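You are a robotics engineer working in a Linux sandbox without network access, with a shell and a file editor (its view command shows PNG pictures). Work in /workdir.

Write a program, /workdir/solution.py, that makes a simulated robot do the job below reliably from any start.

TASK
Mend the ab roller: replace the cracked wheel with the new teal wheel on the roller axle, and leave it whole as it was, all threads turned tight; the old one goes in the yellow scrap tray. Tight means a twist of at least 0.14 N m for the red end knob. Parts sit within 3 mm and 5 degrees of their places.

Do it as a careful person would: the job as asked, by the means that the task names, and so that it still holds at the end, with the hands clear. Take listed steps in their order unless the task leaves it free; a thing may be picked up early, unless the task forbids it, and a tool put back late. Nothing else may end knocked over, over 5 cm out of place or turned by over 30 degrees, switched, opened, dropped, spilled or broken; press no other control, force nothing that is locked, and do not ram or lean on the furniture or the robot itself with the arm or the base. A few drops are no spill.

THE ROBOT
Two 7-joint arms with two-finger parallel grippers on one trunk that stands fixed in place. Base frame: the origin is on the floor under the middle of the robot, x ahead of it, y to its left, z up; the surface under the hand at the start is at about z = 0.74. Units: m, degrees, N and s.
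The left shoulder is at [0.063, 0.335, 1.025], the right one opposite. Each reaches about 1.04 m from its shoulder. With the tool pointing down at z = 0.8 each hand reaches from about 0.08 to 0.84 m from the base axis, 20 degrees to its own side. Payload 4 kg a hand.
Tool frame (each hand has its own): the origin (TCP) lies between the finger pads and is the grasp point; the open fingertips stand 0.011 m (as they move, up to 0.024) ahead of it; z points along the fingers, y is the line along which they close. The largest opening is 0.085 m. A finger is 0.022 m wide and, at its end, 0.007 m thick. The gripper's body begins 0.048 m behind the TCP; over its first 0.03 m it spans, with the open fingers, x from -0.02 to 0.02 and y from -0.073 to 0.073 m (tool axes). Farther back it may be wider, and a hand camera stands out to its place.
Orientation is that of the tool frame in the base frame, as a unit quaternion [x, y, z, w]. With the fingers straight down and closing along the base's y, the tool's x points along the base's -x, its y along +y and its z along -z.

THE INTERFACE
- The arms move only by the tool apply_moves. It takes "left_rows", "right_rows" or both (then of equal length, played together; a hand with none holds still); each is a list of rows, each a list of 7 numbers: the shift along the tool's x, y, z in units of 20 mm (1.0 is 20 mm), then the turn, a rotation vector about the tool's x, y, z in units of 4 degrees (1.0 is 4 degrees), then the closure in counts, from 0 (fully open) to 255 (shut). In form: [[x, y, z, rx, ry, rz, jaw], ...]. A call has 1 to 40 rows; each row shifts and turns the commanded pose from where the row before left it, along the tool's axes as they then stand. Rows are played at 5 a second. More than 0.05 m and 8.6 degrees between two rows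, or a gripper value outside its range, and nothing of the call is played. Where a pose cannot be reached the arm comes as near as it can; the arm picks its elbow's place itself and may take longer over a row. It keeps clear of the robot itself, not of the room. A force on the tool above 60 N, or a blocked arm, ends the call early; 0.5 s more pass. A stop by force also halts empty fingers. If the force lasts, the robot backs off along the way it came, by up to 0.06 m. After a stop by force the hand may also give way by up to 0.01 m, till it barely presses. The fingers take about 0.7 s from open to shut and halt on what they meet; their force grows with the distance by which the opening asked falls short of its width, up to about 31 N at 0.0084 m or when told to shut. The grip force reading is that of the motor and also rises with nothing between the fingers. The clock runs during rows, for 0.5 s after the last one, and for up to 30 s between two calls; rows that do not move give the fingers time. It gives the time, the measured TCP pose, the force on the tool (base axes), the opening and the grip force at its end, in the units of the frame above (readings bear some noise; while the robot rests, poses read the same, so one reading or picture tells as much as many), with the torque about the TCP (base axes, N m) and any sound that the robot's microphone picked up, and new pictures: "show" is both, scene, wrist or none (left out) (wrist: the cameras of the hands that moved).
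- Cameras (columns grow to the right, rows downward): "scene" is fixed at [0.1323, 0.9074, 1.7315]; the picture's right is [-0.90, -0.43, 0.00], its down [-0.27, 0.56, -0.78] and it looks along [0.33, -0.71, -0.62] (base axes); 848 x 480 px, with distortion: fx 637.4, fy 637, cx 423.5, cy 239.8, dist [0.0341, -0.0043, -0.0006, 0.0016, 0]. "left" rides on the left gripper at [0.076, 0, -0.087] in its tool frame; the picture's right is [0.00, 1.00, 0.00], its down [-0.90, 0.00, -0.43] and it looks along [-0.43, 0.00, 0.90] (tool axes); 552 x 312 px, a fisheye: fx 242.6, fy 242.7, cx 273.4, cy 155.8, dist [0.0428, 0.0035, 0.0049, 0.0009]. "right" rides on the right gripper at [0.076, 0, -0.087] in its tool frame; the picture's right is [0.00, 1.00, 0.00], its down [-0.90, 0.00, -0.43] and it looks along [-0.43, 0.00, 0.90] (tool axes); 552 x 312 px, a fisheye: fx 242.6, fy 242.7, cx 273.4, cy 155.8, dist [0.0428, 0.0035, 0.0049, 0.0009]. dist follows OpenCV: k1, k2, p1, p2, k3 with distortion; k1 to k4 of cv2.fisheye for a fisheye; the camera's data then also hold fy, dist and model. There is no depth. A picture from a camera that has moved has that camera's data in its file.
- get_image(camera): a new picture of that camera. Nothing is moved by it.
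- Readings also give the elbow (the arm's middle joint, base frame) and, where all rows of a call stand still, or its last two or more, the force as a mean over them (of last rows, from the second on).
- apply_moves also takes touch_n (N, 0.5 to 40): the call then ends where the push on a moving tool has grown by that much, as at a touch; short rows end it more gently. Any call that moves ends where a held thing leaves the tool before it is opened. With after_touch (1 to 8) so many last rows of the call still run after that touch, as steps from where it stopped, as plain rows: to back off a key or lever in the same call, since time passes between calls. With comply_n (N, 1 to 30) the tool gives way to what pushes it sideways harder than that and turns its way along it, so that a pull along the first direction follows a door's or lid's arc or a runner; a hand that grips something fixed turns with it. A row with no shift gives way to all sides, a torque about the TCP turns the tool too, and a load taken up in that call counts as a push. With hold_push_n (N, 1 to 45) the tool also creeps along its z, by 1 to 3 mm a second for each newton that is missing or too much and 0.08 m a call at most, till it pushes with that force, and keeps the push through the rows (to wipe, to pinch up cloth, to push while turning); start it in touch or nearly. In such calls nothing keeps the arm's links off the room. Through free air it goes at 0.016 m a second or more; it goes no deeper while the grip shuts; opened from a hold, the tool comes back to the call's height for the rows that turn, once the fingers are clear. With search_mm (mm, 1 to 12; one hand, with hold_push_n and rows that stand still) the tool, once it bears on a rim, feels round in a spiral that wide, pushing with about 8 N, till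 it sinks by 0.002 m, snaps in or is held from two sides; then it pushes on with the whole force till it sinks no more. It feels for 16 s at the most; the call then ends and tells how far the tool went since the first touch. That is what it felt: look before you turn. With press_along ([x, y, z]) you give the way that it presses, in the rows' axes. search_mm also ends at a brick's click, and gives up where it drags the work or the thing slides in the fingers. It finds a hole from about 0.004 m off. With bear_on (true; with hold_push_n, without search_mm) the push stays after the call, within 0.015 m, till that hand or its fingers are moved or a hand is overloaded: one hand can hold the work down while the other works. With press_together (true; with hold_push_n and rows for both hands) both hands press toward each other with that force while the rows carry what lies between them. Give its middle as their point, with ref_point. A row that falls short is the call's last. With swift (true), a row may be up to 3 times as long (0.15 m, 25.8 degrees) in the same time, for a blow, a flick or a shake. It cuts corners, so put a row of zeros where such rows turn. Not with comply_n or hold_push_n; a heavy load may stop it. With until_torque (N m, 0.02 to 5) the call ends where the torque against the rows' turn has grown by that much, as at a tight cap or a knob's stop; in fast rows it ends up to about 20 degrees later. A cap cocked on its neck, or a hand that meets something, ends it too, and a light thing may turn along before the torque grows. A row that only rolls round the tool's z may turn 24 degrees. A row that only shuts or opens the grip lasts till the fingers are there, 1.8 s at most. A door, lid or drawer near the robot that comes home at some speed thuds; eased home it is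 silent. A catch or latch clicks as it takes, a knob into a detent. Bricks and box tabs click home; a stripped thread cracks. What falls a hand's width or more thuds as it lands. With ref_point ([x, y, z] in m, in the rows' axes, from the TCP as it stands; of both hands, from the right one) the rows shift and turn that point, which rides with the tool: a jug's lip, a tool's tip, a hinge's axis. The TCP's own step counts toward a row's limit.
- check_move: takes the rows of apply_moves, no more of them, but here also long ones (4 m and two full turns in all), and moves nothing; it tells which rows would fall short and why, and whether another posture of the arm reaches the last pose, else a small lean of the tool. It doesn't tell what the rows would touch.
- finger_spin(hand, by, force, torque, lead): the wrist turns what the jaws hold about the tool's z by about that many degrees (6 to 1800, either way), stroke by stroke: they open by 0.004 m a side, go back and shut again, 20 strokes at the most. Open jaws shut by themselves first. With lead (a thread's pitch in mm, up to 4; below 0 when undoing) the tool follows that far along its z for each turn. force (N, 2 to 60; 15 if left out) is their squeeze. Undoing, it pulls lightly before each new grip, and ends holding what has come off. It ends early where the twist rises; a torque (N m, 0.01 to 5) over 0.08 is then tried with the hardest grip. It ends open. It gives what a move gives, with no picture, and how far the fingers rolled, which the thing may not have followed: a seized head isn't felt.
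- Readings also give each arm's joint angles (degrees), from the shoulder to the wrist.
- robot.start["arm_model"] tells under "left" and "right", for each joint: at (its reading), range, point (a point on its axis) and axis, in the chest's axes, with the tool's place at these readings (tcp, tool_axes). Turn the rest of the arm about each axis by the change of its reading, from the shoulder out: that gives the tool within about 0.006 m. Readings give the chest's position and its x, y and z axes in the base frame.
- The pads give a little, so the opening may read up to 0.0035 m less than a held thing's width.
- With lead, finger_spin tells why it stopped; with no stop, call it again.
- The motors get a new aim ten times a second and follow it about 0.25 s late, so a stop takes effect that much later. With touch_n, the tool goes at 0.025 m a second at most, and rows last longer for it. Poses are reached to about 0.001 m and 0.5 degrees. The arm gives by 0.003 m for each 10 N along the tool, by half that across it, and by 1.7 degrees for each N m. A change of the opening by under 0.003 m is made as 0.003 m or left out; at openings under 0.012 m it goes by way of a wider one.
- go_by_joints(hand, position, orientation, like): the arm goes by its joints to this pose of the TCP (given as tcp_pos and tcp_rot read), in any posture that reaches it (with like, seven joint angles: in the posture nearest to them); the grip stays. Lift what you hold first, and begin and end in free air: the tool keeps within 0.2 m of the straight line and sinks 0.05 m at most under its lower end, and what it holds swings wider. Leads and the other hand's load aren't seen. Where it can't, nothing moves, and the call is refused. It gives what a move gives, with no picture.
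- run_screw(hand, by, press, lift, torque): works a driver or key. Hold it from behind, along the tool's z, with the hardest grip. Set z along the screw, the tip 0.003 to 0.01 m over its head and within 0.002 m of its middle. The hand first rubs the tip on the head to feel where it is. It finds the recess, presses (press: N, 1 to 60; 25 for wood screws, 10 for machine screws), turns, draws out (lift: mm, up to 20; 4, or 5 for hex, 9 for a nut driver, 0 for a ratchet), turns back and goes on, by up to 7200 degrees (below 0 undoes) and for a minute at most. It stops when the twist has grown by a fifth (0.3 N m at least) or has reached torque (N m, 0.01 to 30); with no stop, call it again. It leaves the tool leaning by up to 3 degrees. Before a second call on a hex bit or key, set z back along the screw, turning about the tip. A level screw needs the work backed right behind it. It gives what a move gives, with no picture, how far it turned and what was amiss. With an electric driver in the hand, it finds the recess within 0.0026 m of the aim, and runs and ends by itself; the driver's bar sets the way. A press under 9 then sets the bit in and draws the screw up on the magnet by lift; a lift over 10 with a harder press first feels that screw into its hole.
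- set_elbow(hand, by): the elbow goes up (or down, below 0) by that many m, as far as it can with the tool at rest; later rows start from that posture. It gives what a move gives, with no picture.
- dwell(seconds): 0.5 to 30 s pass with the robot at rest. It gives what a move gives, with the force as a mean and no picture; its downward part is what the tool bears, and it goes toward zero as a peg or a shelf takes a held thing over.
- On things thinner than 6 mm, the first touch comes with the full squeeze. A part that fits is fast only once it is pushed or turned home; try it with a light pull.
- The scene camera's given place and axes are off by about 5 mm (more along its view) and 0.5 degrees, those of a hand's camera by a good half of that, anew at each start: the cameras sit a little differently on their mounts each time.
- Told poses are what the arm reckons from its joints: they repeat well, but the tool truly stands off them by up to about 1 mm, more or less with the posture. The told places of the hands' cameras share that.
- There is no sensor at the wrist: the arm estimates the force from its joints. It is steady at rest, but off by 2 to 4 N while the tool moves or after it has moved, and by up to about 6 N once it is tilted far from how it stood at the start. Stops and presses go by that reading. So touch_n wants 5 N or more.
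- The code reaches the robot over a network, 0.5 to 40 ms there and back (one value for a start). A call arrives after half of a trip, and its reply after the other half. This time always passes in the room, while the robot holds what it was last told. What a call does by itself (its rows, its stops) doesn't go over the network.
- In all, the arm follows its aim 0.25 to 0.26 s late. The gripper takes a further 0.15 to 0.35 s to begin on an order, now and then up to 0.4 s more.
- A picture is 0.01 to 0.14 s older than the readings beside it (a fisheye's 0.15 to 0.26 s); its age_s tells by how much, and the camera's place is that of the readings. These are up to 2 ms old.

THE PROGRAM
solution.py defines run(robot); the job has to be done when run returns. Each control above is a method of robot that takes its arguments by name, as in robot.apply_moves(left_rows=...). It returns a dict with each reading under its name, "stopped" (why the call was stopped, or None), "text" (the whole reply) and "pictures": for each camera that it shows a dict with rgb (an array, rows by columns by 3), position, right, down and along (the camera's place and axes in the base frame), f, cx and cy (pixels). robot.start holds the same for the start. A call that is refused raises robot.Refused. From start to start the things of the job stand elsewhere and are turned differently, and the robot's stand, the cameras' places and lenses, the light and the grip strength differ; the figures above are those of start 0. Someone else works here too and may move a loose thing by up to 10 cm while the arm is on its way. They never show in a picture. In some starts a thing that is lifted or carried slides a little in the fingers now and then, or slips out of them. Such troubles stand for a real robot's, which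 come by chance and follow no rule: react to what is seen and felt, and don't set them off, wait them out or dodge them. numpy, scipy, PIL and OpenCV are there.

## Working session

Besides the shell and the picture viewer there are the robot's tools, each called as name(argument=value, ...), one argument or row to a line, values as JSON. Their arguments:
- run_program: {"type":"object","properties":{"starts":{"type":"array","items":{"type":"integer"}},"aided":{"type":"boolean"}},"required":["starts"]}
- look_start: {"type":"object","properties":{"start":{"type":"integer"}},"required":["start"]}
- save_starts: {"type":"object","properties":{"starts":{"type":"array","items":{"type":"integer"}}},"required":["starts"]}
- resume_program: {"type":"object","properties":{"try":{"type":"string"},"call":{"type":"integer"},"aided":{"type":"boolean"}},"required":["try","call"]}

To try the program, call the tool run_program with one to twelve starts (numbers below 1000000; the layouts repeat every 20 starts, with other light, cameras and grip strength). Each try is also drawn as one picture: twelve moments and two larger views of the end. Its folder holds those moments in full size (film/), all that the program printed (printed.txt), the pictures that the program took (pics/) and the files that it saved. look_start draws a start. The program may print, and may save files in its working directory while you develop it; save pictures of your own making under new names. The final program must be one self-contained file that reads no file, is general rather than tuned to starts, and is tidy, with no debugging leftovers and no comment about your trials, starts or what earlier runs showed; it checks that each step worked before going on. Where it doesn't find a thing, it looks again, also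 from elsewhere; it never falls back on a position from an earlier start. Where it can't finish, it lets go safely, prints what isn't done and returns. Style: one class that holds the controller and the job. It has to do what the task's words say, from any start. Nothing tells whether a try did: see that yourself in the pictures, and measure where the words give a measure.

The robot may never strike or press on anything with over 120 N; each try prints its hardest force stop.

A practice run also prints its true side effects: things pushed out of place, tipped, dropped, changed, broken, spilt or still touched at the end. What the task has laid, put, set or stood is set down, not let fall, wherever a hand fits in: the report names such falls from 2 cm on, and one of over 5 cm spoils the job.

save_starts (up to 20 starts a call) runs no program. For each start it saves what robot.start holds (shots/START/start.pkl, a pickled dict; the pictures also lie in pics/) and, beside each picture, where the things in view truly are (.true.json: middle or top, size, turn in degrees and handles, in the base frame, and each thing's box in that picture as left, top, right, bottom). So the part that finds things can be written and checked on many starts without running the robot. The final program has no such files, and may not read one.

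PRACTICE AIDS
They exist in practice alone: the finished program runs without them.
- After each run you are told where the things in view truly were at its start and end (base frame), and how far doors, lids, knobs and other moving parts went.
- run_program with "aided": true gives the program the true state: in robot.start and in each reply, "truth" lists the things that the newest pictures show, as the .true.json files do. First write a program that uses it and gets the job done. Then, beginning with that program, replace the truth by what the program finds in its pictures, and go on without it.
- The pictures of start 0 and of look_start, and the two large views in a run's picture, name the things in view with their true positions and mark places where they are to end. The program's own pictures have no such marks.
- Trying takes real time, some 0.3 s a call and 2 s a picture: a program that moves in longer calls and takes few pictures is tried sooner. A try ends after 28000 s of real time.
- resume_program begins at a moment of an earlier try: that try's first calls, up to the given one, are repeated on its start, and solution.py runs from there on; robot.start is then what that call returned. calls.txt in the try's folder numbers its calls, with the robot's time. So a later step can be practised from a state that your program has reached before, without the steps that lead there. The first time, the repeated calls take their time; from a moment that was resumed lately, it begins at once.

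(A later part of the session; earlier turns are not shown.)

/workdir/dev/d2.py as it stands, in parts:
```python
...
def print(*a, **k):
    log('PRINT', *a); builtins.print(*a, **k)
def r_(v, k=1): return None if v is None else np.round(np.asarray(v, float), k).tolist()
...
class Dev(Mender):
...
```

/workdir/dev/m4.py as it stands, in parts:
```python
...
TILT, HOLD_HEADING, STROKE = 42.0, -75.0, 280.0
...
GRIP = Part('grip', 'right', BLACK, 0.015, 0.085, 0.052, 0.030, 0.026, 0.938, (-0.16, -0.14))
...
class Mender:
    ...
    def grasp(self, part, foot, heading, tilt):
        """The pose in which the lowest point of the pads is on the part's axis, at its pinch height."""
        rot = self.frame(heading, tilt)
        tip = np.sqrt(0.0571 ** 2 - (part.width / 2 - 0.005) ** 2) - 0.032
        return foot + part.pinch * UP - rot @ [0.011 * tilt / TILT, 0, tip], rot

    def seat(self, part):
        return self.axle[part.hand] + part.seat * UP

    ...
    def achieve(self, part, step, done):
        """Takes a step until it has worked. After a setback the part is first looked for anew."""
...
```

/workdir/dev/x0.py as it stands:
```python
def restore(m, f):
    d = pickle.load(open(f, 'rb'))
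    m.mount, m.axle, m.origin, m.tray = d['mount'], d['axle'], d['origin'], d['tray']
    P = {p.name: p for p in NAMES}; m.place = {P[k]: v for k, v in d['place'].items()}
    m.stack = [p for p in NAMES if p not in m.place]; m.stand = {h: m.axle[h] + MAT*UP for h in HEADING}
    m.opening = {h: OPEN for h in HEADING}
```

run_program(
  starts=[700,701,702,703,704,705,706,707,708,709,710,711],
)

```text
start 700: the program ran to its end; ended at 835 s after 517 calls; force stops 0; side effects: none; picture: runs/042_start700/film.png
truly, at the start (base frame, m): teal wheel middle [0.578, 0.221, 0.765], turned 140.0 degrees; orange spacer middle [0.59, 0.03, 0.885], turned -90.0 degrees; teal wheel middle [0.59, 0.03, 0.909], turned -90.0 degrees; white collar middle [0.59, 0.03, 0.932], turned -90.0 degrees; black grip middle [0.59, 0.03, 0.98], turned -90.0 degrees; red end knob middle [0.59, 0.03, 1.033], turned -90.0 degrees; cracked wheel middle [0.59, 0.03, 0.861], turned -90.0 degrees; scrap top [0.6, -0.185, 0.752], turned -90.0 degrees; roller axle middle [0.59, 0.03, 0.894], turned -90.0 degrees
truly, at the end (base frame, m): teal wheel middle [0.59, 0.029, 0.861], turned 61.0 degrees; orange spacer middle [0.59, 0.029, 0.885], turned -168.0 degrees; teal wheel middle [0.59, 0.029, 0.909], turned -168.0 degrees; white collar middle [0.59, 0.029, 0.932], turned -168.0 degrees; black grip middle [0.589, 0.029, 0.98], turned -169.0 degrees; red end knob middle [0.59, 0.029, 1.033], turned -91.0 degrees; cracked wheel middle [0.607, -0.192, 0.769], turned -88.0 degrees; scrap top [0.6, -0.185, 0.752], turned -90.0 degrees; roller axle middle [0.59, 0.029, 0.894], turned -169.0 degrees; yellow scrap tray middle [0.6, -0.185, 0.762], turned -90.0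 degrees; repair stand middle [0.59, 0.029, 0.773], turned -90.0 degrees; ab roller board middle [0.54, 0.03, 0.744], turned -90.0 degrees; leaflet middle [0.815, 0.03, 0.873], turned -90.0 degrees
The roller is mended, its knob is tight and the cracked wheel lies in the tray.

start 701: the program ran to its end; ended at 815 s after 515 calls; force stops 0; side effects: none; picture: runs/042_start701/film.png
truly, at the start (base frame, m): teal wheel middle [0.506, 0.21, 0.765], turned 156.0 degrees; orange spacer middle [0.49, -0.07, 0.885], turned -90.0 degrees; teal wheel middle [0.49, -0.07, 0.909], turned -90.0 degrees; white collar middle [0.49, -0.07, 0.932], turned -90.0 degrees; black grip middle [0.49, -0.07, 0.98], turned -90.0 degrees; red end knob middle [0.49, -0.07, 1.033], turned -90.0 degrees; cracked wheel middle [0.49, -0.07, 0.861], turned -90.0 degrees; scrap top [0.5, -0.285, 0.752], turned -90.0 degrees; roller axle middle [0.49, -0.07, 0.894], turned -90.0 degrees; yellow scrap tray middle [0.5, -0.285, 0.762], turned -90.0 degrees; repair stand middle [0.49, -0.07, 0.773], turned -90.0 degrees
truly, at the end (base frame, m): teal wheel middle [0.488, -0.069, 0.861], turned 10.0 degrees; orange spacer middle [0.488, -0.07, 0.885], turned 125.0 degrees; teal wheel middle [0.488, -0.069, 0.909], turned 127.0 degrees; white collar middle [0.489, -0.069, 0.932], turned 127.0 degrees; black grip middle [0.489, -0.069, 0.98], turned 125.0 degrees; red end knob middle [0.489, -0.07, 1.033], turned -160.0 degrees; cracked wheel middle [0.499, -0.292, 0.769], turned -87.0 degrees; scrap top [0.5, -0.285, 0.752], turned -90.0 degrees; roller axle middle [0.489, -0.07, 0.894], turned 124.0 degrees; yellow scrap tray middle [0.5, -0.285, 0.762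], turned -90.0 degrees; repair stand middle [0.489, -0.07, 0.773], turned -90.0 degrees; ab roller board middle [0.44, -0.07, 0.744], turned -90.0 degrees; leaflet middle [0.715, -0.07, 0.873], turned -90.0 degrees
The roller is mended, its knob is tight and the cracked wheel lies in the tray.

start 702: the program ran to its end; ended at 835 s after 525 calls; force stops 0; side effects: none; picture: runs/042_start702/film.png
truly, at the start (base frame, m): teal wheel middle [0.56, 0.264, 0.765], turned 178.0 degrees; orange spacer middle [0.54, 0.03, 0.885], turned -90.0 degrees; teal wheel middle [0.54, 0.03, 0.909], turned -90.0 degrees; white collar middle [0.54, 0.03, 0.932], turned -90.0 degrees; black grip middle [0.54, 0.03, 0.98], turned -90.0 degrees; red end knob middle [0.54, 0.03, 1.033], turned -90.0 degrees; cracked wheel middle [0.54, 0.03, 0.861], turned -90.0 degrees; scrap top [0.55, -0.185, 0.752], turned -90.0 degrees; roller axle middle [0.54, 0.03, 0.894], turned -90.0 degrees
truly, at the end (base frame, m): teal wheel middle [0.54, 0.03, 0.861], turned -34.0 degrees; teal wheel middle [0.539, 0.03, 0.909], turned 59.0 degrees; white collar middle [0.539, 0.03, 0.932], turned 64.0 degrees; black grip middle [0.539, 0.03, 0.98], turned 59.0 degrees; red end knob middle [0.539, 0.03, 1.033], turned 132.0 degrees; cracked wheel middle [0.552, -0.191, 0.769], turned -88.0 degrees; scrap top [0.55, -0.185, 0.752], turned -90.0 degrees; roller axle middle [0.539, 0.03, 0.894], turned 57.0 degrees; yellow scrap tray middle [0.55, -0.185, 0.762], turned -90.0 degrees; repair stand middle [0.539, 0.03, 0.773], turned -90.0 degrees; ab roller board middle [0.49, 0.03, 0.744], turned -90.0 degrees; leaflet middle [0.767, 0.03, 0.873], turned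 -90.0 degrees
collar: it is not where it was; trying again
The roller is mended, its knob is tight and the cracked wheel lies in the tray.

start 703: the program ran to its end; ended at 818 s after 511 calls; force stops 0; side effects: none; picture: runs/042_start703/film.png
truly, at the start (base frame, m): teal wheel middle [0.517, 0.311, 0.765], turned 96.0 degrees; orange spacer middle [0.54, 0.08, 0.885], turned -90.0 degrees; teal wheel middle [0.54, 0.08, 0.909], turned -90.0 degrees; white collar middle [0.54, 0.08, 0.932], turned -90.0 degrees; black grip middle [0.54, 0.08, 0.98], turned -90.0 degrees; red end knob middle [0.54, 0.08, 1.033], turned -90.0 degrees; cracked wheel middle [0.54, 0.08, 0.861], turned -90.0 degrees; scrap top [0.55, -0.135, 0.752], turned -90.0 degrees; roller axle middle [0.54, 0.08, 0.894], turned -90.0 degrees
truly, at the end (base frame, m): teal wheel middle [0.539, 0.079, 0.861], turned 8.0 degrees; orange spacer middle [0.539, 0.079, 0.885], turned -177.0 degrees; teal wheel middle [0.539, 0.08, 0.909], turned -176.0 degrees; white collar middle [0.539, 0.079, 0.932], turned -177.0 degrees; black grip middle [0.539, 0.08, 0.98], turned -176.0 degrees; red end knob middle [0.539, 0.079, 1.033], turned -100.0 degrees; cracked wheel middle [0.551, -0.139, 0.769], turned -89.0 degrees; scrap top [0.55, -0.135, 0.752], turned -90.0 degrees; roller axle middle [0.539, 0.079, 0.894], turned -177.0 degrees; yellow scrap tray middle [0.55, -0.135, 0.762], turned -90.0 degrees; repair stand middle [0.539, 0.08, 0.773], turned -90.0 degrees; ab roller board middle [0.49, 0.08, 0.744], turned -90.0 degrees; leaflet middle [0.765, 0.08, 0.873], turned -90.0 degrees
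The roller is mended, its knob is tight and the cracked wheel lies in the tray.

start 704: the program ran to its end; ended at 820 s after 532 calls; force stops 0; side effects: none; picture: runs/042_start704/film.png
truly, at the start (base frame, m): teal wheel middle [0.414, 0.105, 0.765], turned -171.0 degrees; orange spacer middle [0.49, -0.12, 0.885], turned -90.0 degrees; teal wheel middle [0.49, -0.12, 0.909], turned -90.0 degrees; white collar middle [0.49, -0.12, 0.932], turned -90.0 degrees; black grip middle [0.49, -0.12, 0.98], turned -90.0 degrees; red end knob middle [0.49, -0.12, 1.033], turned -90.0 degrees; cracked wheel middle [0.49, -0.12, 0.861], turned -90.0 degrees; scrap top [0.5, -0.335, 0.752], turned -90.0 degrees; roller axle middle [0.49, -0.12, 0.894], turned -90.0 degrees
truly, at the end (base frame, m): teal wheel middle [0.49, -0.12, 0.861], turned 78.0 degrees; teal wheel middle [0.489, -0.12, 0.909], turned 160.0 degrees; white collar middle [0.489, -0.12, 0.932], turned 160.0 degrees; black grip middle [0.489, -0.12, 0.98], turned 161.0 degrees; red end knob middle [0.49, -0.12, 1.033], turned -124.0 degrees; cracked wheel middle [0.502, -0.342, 0.769], turned -87.0 degrees; scrap top [0.5, -0.335, 0.752], turned -90.0 degrees; roller axle middle [0.49, -0.12, 0.894], turned 161.0 degrees; yellow scrap tray middle [0.5, -0.335, 0.762], turned -90.0 degrees; repair stand middle [0.49, -0.12, 0.773], turned -90.0 degrees; ab roller board middle [0.44, -0.12, 0.744], turned -90.0 degrees; leaflet middle [0.715, -0.12, 0.873], turned -90.0 degrees
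upper wheel: it slipped out of the fingers; trying again
The roller is mended, its knob is tight and the cracked wheel lies in the tray.

start 705: the program ran to its end; ended at 884 s after 561 calls; force stops 0; side effects: none; picture: runs/042_start705/film.png
truly, at the start (base frame, m): teal wheel middle [0.534, 0.223, 0.765], turned -126.0 degrees; orange spacer middle [0.59, 0.03, 0.885], turned -90.0 degrees; teal wheel middle [0.59, 0.03, 0.909], turned -90.0 degrees; white collar middle [0.59, 0.03, 0.932], turned -90.0 degrees; black grip middle [0.59, 0.03, 0.98], turned -90.0 degrees; red end knob middle [0.59, 0.03, 1.033], turned -90.0 degrees; cracked wheel middle [0.59, 0.03, 0.861], turned -90.0 degrees; scrap top [0.6, -0.185, 0.752], turned -90.0 degrees; roller axle middle [0.59, 0.03, 0.894], turned -90.0 degrees; ab roller board middle [0.54, 0.03, 0.744], turned -90.0 degrees; repair stand middle [0.59, 0.03, 0.773], turned -90.0 degrees
truly, at the end (base frame, m): teal wheel middle [0.59, 0.03, 0.861], turned 157.0 degrees; orange spacer middle [0.591, 0.03, 0.885], turned -167.0 degrees; teal wheel middle [0.59, 0.03, 0.909], turned -167.0 degrees; white collar middle [0.59, 0.03, 0.932], turned -166.0 degrees; black grip middle [0.59, 0.03, 0.98], turned 176.0 degrees; red end knob middle [0.59, 0.03, 1.033], turned -90.0 degrees; cracked wheel middle [0.601, -0.187, 0.769], turned -89.0 degrees; scrap top [0.6, -0.185, 0.752], turned -90.0 degrees; roller axle middle [0.59, 0.03, 0.894], turned -167.0 degrees; yellow scrap tray middle [0.6, -0.185, 0.762], turned -90.0 degrees; repair stand middle [0.59, 0.03, 0.773], turned -90.0 degrees; ab roller board middle [0.54, 0.03, 0.744], turned -90.0 degrees; leaflet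 middle [0.815, 0.03, 0.873], turned -90.0 degrees
grip: it slipped out of the fingers; trying again
upper wheel: it slipped out of the fingers; trying again
The roller is mended, its knob is tight and the cracked wheel lies in the tray.

start 706: the program ran to its end; ended at 832 s after 523 calls; force stops 0; side effects: none; picture: runs/042_start706/film.png
truly, at the start (base frame, m): teal wheel middle [0.659, 0.285, 0.765], turned 179.0 degrees; orange spacer middle [0.64, -0.02, 0.885], turned -90.0 degrees; teal wheel middle [0.64, -0.02, 0.909], turned -90.0 degrees; white collar middle [0.64, -0.02, 0.932], turned -90.0 degrees; black grip middle [0.64, -0.02, 0.98], turned -90.0 degrees; red end knob middle [0.64, -0.02, 1.033], turned -90.0 degrees; cracked wheel middle [0.64, -0.02, 0.861], turned -90.0 degrees; scrap top [0.65, -0.235, 0.752], turned -90.0 degrees; roller axle middle [0.64, -0.02, 0.894], turned -90.0 degrees
truly, at the end (base frame, m): teal wheel middle [0.64, -0.02, 0.861], turned 65.0 degrees; orange spacer middle [0.64, -0.02, 0.885], turned 157.0 degrees; teal wheel middle [0.639, -0.02, 0.909], turned 157.0 degrees; white collar middle [0.639, -0.02, 0.932], turned 157.0 degrees; black grip middle [0.64, -0.019, 0.98], turned 156.0 degrees; red end knob middle [0.64, -0.02, 1.033], turned -126.0 degrees; cracked wheel middle [0.651, -0.238, 0.769], turned -89.0 degrees; scrap top [0.65, -0.235, 0.752], turned -90.0 degrees; roller axle middle [0.64, -0.02, 0.894], turned 156.0 degrees; yellow scrap tray middle [0.65, -0.235, 0.762], turned -90.0 degrees; repair stand middle [0.639, -0.02, 0.773], turned -90.0 degrees; ab roller board middle [0.59, -0.02, 0.744], turned -90.0 degrees; leaflet middle [0.865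, -0.02, 0.873], turned -90.0 degrees
The roller is mended, its knob is tight and the cracked wheel lies in the tray.

start 707: the program ran to its end; ended at 777 s after 509 calls; force stops 0; side effects: none; picture: runs/042_start707/film.png
truly, at the start (base frame, m): teal wheel middle [0.502, 0.22, 0.765], turned 25.0 degrees; orange spacer middle [0.49, -0.07, 0.885], turned -90.0 degrees; teal wheel middle [0.49, -0.07, 0.909], turned -90.0 degrees; white collar middle [0.49, -0.07, 0.932], turned -90.0 degrees; black grip middle [0.49, -0.07, 0.98], turned -90.0 degrees; red end knob middle [0.49, -0.07, 1.033], turned -90.0 degrees; cracked wheel middle [0.49, -0.07, 0.861], turned -90.0 degrees; scrap top [0.5, -0.285, 0.752], turned -90.0 degrees; roller axle middle [0.49, -0.07, 0.894], turned -90.0 degrees
truly, at the end (base frame, m): teal wheel middle [0.49, -0.07, 0.861], turned -30.0 degrees; teal wheel middle [0.49, -0.069, 0.909], turned -140.0 degrees; white collar middle [0.49, -0.07, 0.932], turned -141.0 degrees; black grip middle [0.49, -0.069, 0.98], turned -141.0 degrees; red end knob middle [0.49, -0.07, 1.033], turned -66.0 degrees; cracked wheel middle [0.504, -0.29, 0.769], turned -86.0 degrees; scrap top [0.5, -0.285, 0.752], turned -90.0 degrees; roller axle middle [0.49, -0.07, 0.894], turned -140.0 degrees; yellow scrap tray middle [0.5, -0.285, 0.762], turned -90.0 degrees; repair stand middle [0.49, -0.07, 0.773], turned -90.0 degrees; ab roller board middle [0.44, -0.07, 0.744], turned -90.0 degrees; leaflet middle [0.715, -0.07, 0.873], turned -90.0 degrees
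The roller is mended, its knob is tight and the cracked wheel lies in the tray.

start 708: the program ran to its end; ended at 817 s after 522 calls; force stops 0; side effects: none; picture: runs/042_start708/film.png
truly, at the start (base frame, m): teal wheel middle [0.476, 0.28, 0.765], turned 13.0 degrees; orange spacer middle [0.49, -0.02, 0.885], turned -90.0 degrees; teal wheel middle [0.49, -0.02, 0.909], turned -90.0 degrees; white collar middle [0.49, -0.02, 0.932], turned -90.0 degrees; black grip middle [0.49, -0.02, 0.98], turned -90.0 degrees; red end knob middle [0.49, -0.02, 1.033], turned -90.0 degrees; cracked wheel middle [0.49, -0.02, 0.861], turned -90.0 degrees; scrap top [0.5, -0.235, 0.752], turned -90.0 degrees; roller axle middle [0.49, -0.02, 0.894], turned -90.0 degrees; yellow scrap tray middle [0.5, -0.235, 0.762], turned -90.0 degrees; repair stand middle [0.49, -0.02, 0.773], turned -90.0 degrees; ab roller board middle [0.44, -0.02, 0.744], turned -90.0 degrees; leaflet middle [0.715, -0.02, 0.873], turned -90.0 degrees
truly, at the end (base frame, m): teal wheel middle [0.49, -0.02, 0.861], turned -64.0 degrees; teal wheel middle [0.489, -0.02, 0.909], turned -164.0 degrees; white collar middle [0.49, -0.02, 0.932], turned -164.0 degrees; black grip middle [0.49, -0.02, 0.98], turned -163.0 degrees; red end knob middle [0.49, -0.02, 1.033], turned -90.0 degrees; cracked wheel middle [0.502, -0.24, 0.769], turned -89.0 degrees; scrap top [0.5, -0.235, 0.752], turned -90.0 degrees; roller axle middle [0.49, -0.02, 0.894], turned -166.0 degrees; yellow scrap tray middle [0.5, -0.235, 0.762], turned -90.0 degrees; repair stand middle [0.49, -0.02, 0.773], turned -90.0 degrees; ab roller board middle [0.44, -0.02, 0.744], turned -90.0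 degrees; leaflet middle [0.715, -0.02, 0.873], turned -90.0 degrees
The roller is mended, its knob is tight and the cracked wheel lies in the tray.

start 709: the program ran to its end; ended at 823 s after 543 calls; force stops 0; side effects: none; picture: runs/042_start709/film.png
truly, at the start (base frame, m): teal wheel middle [0.426, 0.267, 0.765], turned -153.0 degrees; orange spacer middle [0.49, 0.03, 0.885], turned -90.0 degrees; teal wheel middle [0.49, 0.03, 0.909], turned -90.0 degrees; white collar middle [0.49, 0.03, 0.932], turned -90.0 degrees; black grip middle [0.49, 0.03, 0.98], turned -90.0 degrees; red end knob middle [0.49, 0.03, 1.033], turned -90.0 degrees; cracked wheel middle [0.49, 0.03, 0.861], turned -90.0 degrees; scrap top [0.5, -0.185, 0.752], turned -90.0 degrees; roller axle middle [0.49, 0.03, 0.894], turned -90.0 degrees; yellow scrap tray middle [0.5, -0.185, 0.762], turned -90.0 degrees; repair stand middle [0.49, 0.03, 0.773], turned -90.0 degrees; ab roller board middle [0.44, 0.03, 0.744], turned -90.0 degrees
truly, at the end (base frame, m): teal wheel middle [0.49, 0.029, 0.861], turned 100.0 degrees; orange spacer middle [0.49, 0.029, 0.885], turned 168.0 degrees; teal wheel middle [0.489, 0.029, 0.909], turned 166.0 degrees; white collar middle [0.49, 0.029, 0.932], turned 165.0 degrees; black grip middle [0.489, 0.029, 0.98], turned 164.0 degrees; red end knob middle [0.49, 0.029, 1.033], turned -123.0 degrees; cracked wheel middle [0.499, -0.189, 0.769], turned -87.0 degrees; scrap top [0.5, -0.185, 0.752], turned -90.0 degrees; roller axle middle [0.49, 0.029, 0.894], turned 162.0 degrees; yellow scrap tray middle [0.5, -0.185, 0.762], turned -90.0 degrees; repair stand middle [0.49, 0.03, 0.773], turned -90.0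 degrees; ab roller board middle [0.44, 0.03, 0.744], turned -90.0 degrees; leaflet middle [0.717, 0.032, 0.873], turned -90.0 degrees
spacer: it is not where it was; trying again
The roller is mended, its knob is tight and the cracked wheel lies in the tray.

start 710: the program ran to its end; ended at 806 s after 503 calls; force stops 0; side effects: none; picture: runs/042_start710/film.png
truly, at the start (base frame, m): teal wheel middle [0.522, 0.205, 0.765], turned -86.0 degrees; orange spacer middle [0.49, 0.03, 0.885], turned -90.0 degrees; teal wheel middle [0.49, 0.03, 0.909], turned -90.0 degrees; white collar middle [0.49, 0.03, 0.932], turned -90.0 degrees; black grip middle [0.49, 0.03, 0.98], turned -90.0 degrees; red end knob middle [0.49, 0.03, 1.033], turned -90.0 degrees; cracked wheel middle [0.49, 0.03, 0.861], turned -90.0 degrees; scrap top [0.5, -0.185, 0.752], turned -90.0 degrees; roller axle middle [0.49, 0.03, 0.894], turned -90.0 degrees; repair stand middle [0.49, 0.03, 0.773], turned -90.0 degrees; ab roller board middle [0.44, 0.03, 0.744], turned -90.0 degrees
truly, at the end (base frame, m): teal wheel middle [0.49, 0.03, 0.861], turned -103.0 degrees; teal wheel middle [0.49, 0.029, 0.909], turned -104.0 degrees; white collar middle [0.49, 0.03, 0.932], turned -107.0 degrees; black grip middle [0.489, 0.029, 0.98], turned -106.0 degrees; red end knob middle [0.489, 0.03, 1.033], turned -29.0 degrees; cracked wheel middle [0.503, -0.189, 0.769], turned -88.0 degrees; scrap top [0.5, -0.185, 0.752], turned -90.0 degrees; roller axle middle [0.489, 0.03, 0.894], turned -105.0 degrees; yellow scrap tray middle [0.5, -0.185, 0.762], turned -90.0 degrees; repair stand middle [0.49, 0.03, 0.773], turned -90.0 degrees; ab roller board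 middle [0.44, 0.03, 0.744], turned -90.0 degrees; leaflet middle [0.715, 0.03, 0.873], turned -90.0 degrees
The roller is mended, its knob is tight and the cracked wheel lies in the tray.

start 711: the program ran to its end; ended at 816 s after 515 calls; force stops 0; side effects: none; picture: runs/042_start711/film.png
truly, at the start (base frame, m): teal wheel middle [0.519, 0.206, 0.765], turned -41.0 degrees; orange spacer middle [0.59, -0.07, 0.885], turned -90.0 degrees; teal wheel middle [0.59, -0.07, 0.909], turned -90.0 degrees; white collar middle [0.59, -0.07, 0.932], turned -90.0 degrees; black grip middle [0.59, -0.07, 0.98], turned -90.0 degrees; red end knob middle [0.59, -0.07, 1.033], turned -90.0 degrees; cracked wheel middle [0.59, -0.07, 0.861], turned -90.0 degrees; scrap top [0.6, -0.285, 0.752], turned -90.0 degrees; roller axle middle [0.59, -0.07, 0.894], turned -90.0 degrees; repair stand middle [0.59, -0.07, 0.773], turned -90.0 degrees; ab roller board middle [0.54, -0.07, 0.744], turned -90.0 degrees
truly, at the end (base frame, m): teal wheel middle [0.589, -0.071, 0.861], turned 173.0 degrees; orange spacer middle [0.589, -0.07, 0.885], turned 124.0 degrees; teal wheel middle [0.589, -0.07, 0.909], turned 125.0 degrees; white collar middle [0.589, -0.07, 0.932], turned 124.0 degrees; black grip middle [0.59, -0.07, 0.98], turned 125.0 degrees; red end knob middle [0.589, -0.07, 1.033], turned -161.0 degrees; cracked wheel middle [0.604, -0.291, 0.769], turned -90.0 degrees; scrap top [0.6, -0.285, 0.752], turned -90.0 degrees; roller axle middle [0.589, -0.07, 0.894], turned 122.0 degrees; yellow scrap tray middle [0.6, -0.285, 0.762], turned -90.0 degrees; repair stand middle [0.59, -0.07, 0.773], turned -90.0 degrees; ab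 roller board middle [0.54, -0.07, 0.744], turned -90.0 degrees; leaflet middle [0.815, -0.07, 0.873], turned -90.0 degrees
The roller is mended, its knob is tight and the cracked wheel lies in the tray.
```

View /workdir/runs/042_start705/film.png

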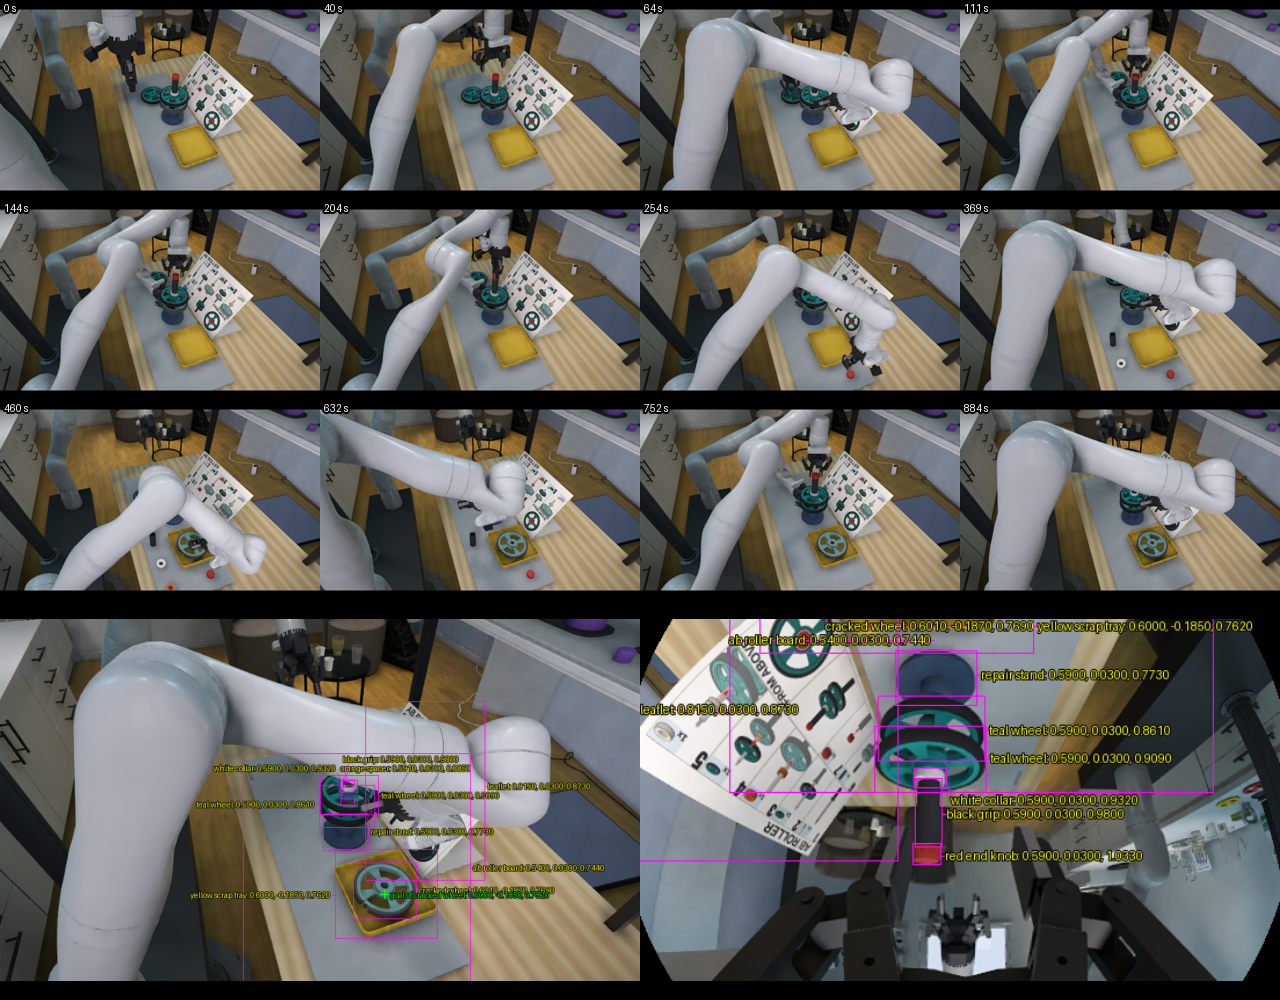

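```bash
cd /workdir; cat runs/037_start608/printed.txt; sed -n 150,185p runs/037_start608/calls.txt; ls runs/041_start608/*.pkl | sed -n 22,27p
```

```text
grip: it met something before it was down; trying again
grip: it met something before it was down; trying again
grip: it met something before it was down; trying again
grip: it met something before it was down; trying again
grip: it met something before it was down; trying again
grip: it met something before it was down; trying again
grip: it met something before it was down; trying again
grip: it met something before it was down; trying again
While letting go: it met something before it was down
Stopped because all attempts with the grip failed. Not done: take the roller apart; put the cracked wheel in the tray; fit the new wheel and the other parts; screw the end knob tight; see that the roller is whole.
150 232.6 s apply_moves
151 233.6 s dwell
152 233.6 s get_image
153 235.4 s apply_moves
154 237.1 s apply_moves
155 238.2 s apply_moves
156 239.9 s apply_moves
157 242.3 s apply_moves
158 252.9 s go_by_joints
159 254.2 s apply_moves
160 256.2 s apply_moves
161 257.7 s apply_moves
162 258.7 s dwell
163 258.7 s get_image
164 260.2 s apply_moves
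165 260.9 s apply_moves
166 261.6 s apply_moves
167 262.7 s apply_moves
168 264.5 s apply_moves
169 270.0 s apply_moves
170 271.9 s apply_moves
171 274.1 s apply_moves
172 275.6 s apply_moves
173 276.7 s apply_moves
174 277.4 s apply_moves
175 278.3 s apply_moves
176 279.9 s apply_moves
177 281.1 s apply_moves
178 281.8 s apply_moves
179 282.9 s apply_moves
180 284.4 s apply_moves
181 285.6 s apply_moves
182 286.3 s apply_moves
183 287.2 s apply_moves
184 288.8 s apply_moves
185 289.9 s apply_moves
runs/041_start608/022_measure_hold-measure_hold_endknob.pkl
runs/041_start608/023_sighted-set_down_endknob.pkl
runs/041_start608/024_follow_stand-follow_stand_grip.pkl
runs/041_start608/025_sighted-set_down_grip.pkl
runs/041_start608/026_follow_stand-follow_stand_collar.pkl
runs/041_start608/027_measure_hold-measure_hold_collar.pkl
```

```bash
cd /workdir; cat > dev/x3.py <<'E'
def run(robot):
    m = Dev(robot); restore(m, '/workdir/runs/041_start608/024_follow_stand-follow_stand_grip.pkl')
    m.opening = {'left': 0.055, 'right': GRIP.shut}
    target, rot = m.grasp(GRIP, m.seat(GRIP), 90, TILT)
    m.held, m.offset = GRIP, rot.T @ (m.seat(GRIP) - target) * [1, 0, 1]; m.stack.remove(GRIP)
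    m.achieve(GRIP, m.park, m.place.__contains__)
    print('parked', r_(m.place[GRIP], 4))
    m.achieve(GRIP, m.put_on, m.stack.__contains__)
    print('on axle')
E
cat dev/m4.py dev/d2.py dev/x0.py dev/x3.py > solution.py
```

```text
(no output)
```

resume_program(
  try="037_start608",
  call=172,
)

```text
start 608: the program ran to its end; ended at 309 s after 29 calls; force stops 0; side effects: none; picture: runs/043_start608/film.png
truly, at the start (base frame, m): teal wheel middle [0.476, 0.28, 0.765], turned 13.0 degrees; orange spacer middle [0.49, -0.02, 0.885], turned -90.0 degrees; teal wheel middle [0.49, -0.02, 0.909], turned -90.0 degrees; white collar middle [0.49, -0.02, 0.932], turned -90.0 degrees; black grip middle [0.49, -0.02, 0.98], turned -90.0 degrees; red end knob middle [0.49, -0.02, 1.033], turned -90.0 degrees; cracked wheel middle [0.49, -0.02, 0.861], turned -90.0 degrees; scrap top [0.5, -0.235, 0.752], turned -90.0 degrees; roller axle middle [0.49, -0.02, 0.894], turned -90.0 degrees; repair stand middle [0.49, -0.02, 0.773], turned -90.0 degrees; ab roller board middle [0.44, -0.02, 0.744], turned -90.0 degrees; yellow scrap tray middle [0.5, -0.235, 0.762], turned -90.0 degrees
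truly, at the end (base frame, m): teal wheel middle [0.522, 0.324, 0.765], turned 13.0 degrees; orange spacer middle [0.49, -0.02, 0.885], turned -87.0 degrees; teal wheel middle [0.49, -0.02, 0.909], turned -87.0 degrees; white collar middle [0.491, -0.021, 0.932], turned -87.0 degrees; black grip middle [0.49, -0.021, 0.98], turned -90.0 degrees; red end knob middle [0.521, -0.397, 0.757], turned 88.0 degrees; cracked wheel middle [0.49, -0.02, 0.861], turned -87.0 degrees; scrap top [0.5, -0.235, 0.752], turned -90.0 degrees; roller axle middle [0.49, -0.02, 0.894], turned -87.0 degrees; repair stand middle [0.49, -0.02, 0.773], turned -90.0 degrees; leaflet middle [0.715, -0.02, 0.873], turned -90.0 degrees; ab roller board middle [0.44, -0.02, 0.744], turned -90.0 degrees; yellow scrap tray middle [0.5, -0.235, 0.762], turned -90.0 degrees
parked [0.3313, -0.1618, 0.748]
on axle
```

```bash
cd /workdir; grep -E 'TOUCH|LOC|STEP' runs/043_start608/log.txt | cut -c1-170; cp dev/m4.py solution.py
```

```text
STEP 275.6 grip park
  go r [0.331, -0.1698, 0.8054] err [-0.6, 0.5, 33.9] 0.3 F [0.4, 0.9, 1.0] J [129.0, -46.0, 126.0, 140.0, -22.0, 15.0, -62.0] TOUCH foot 0.7619
  LOC drum 121 [0.3313, -0.1618, 0.748] share 0.78 score 0.94 
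STEP 281.8 grip put_on
  LOC drum 121 [0.3313, -0.1621, 0.748] share 0.79 score 0.94 
  LOC drum 9 [0.331, -0.1619, 0.748] share 0.77 score 0.95 
  LOC drum 5625 [0.489, -0.0212, 0.748] share 0.84 score 0.63 
  go r [0.4909, -0.0289, 1.0037] err [0.1, -0.2, 12.3] 0.2 F [0.4, -0.5, 1.8] J [53.0, 35.0, 65.0, 99.0, -73.0, 87.0, -60.0] TOUCH foot 0.9383
```

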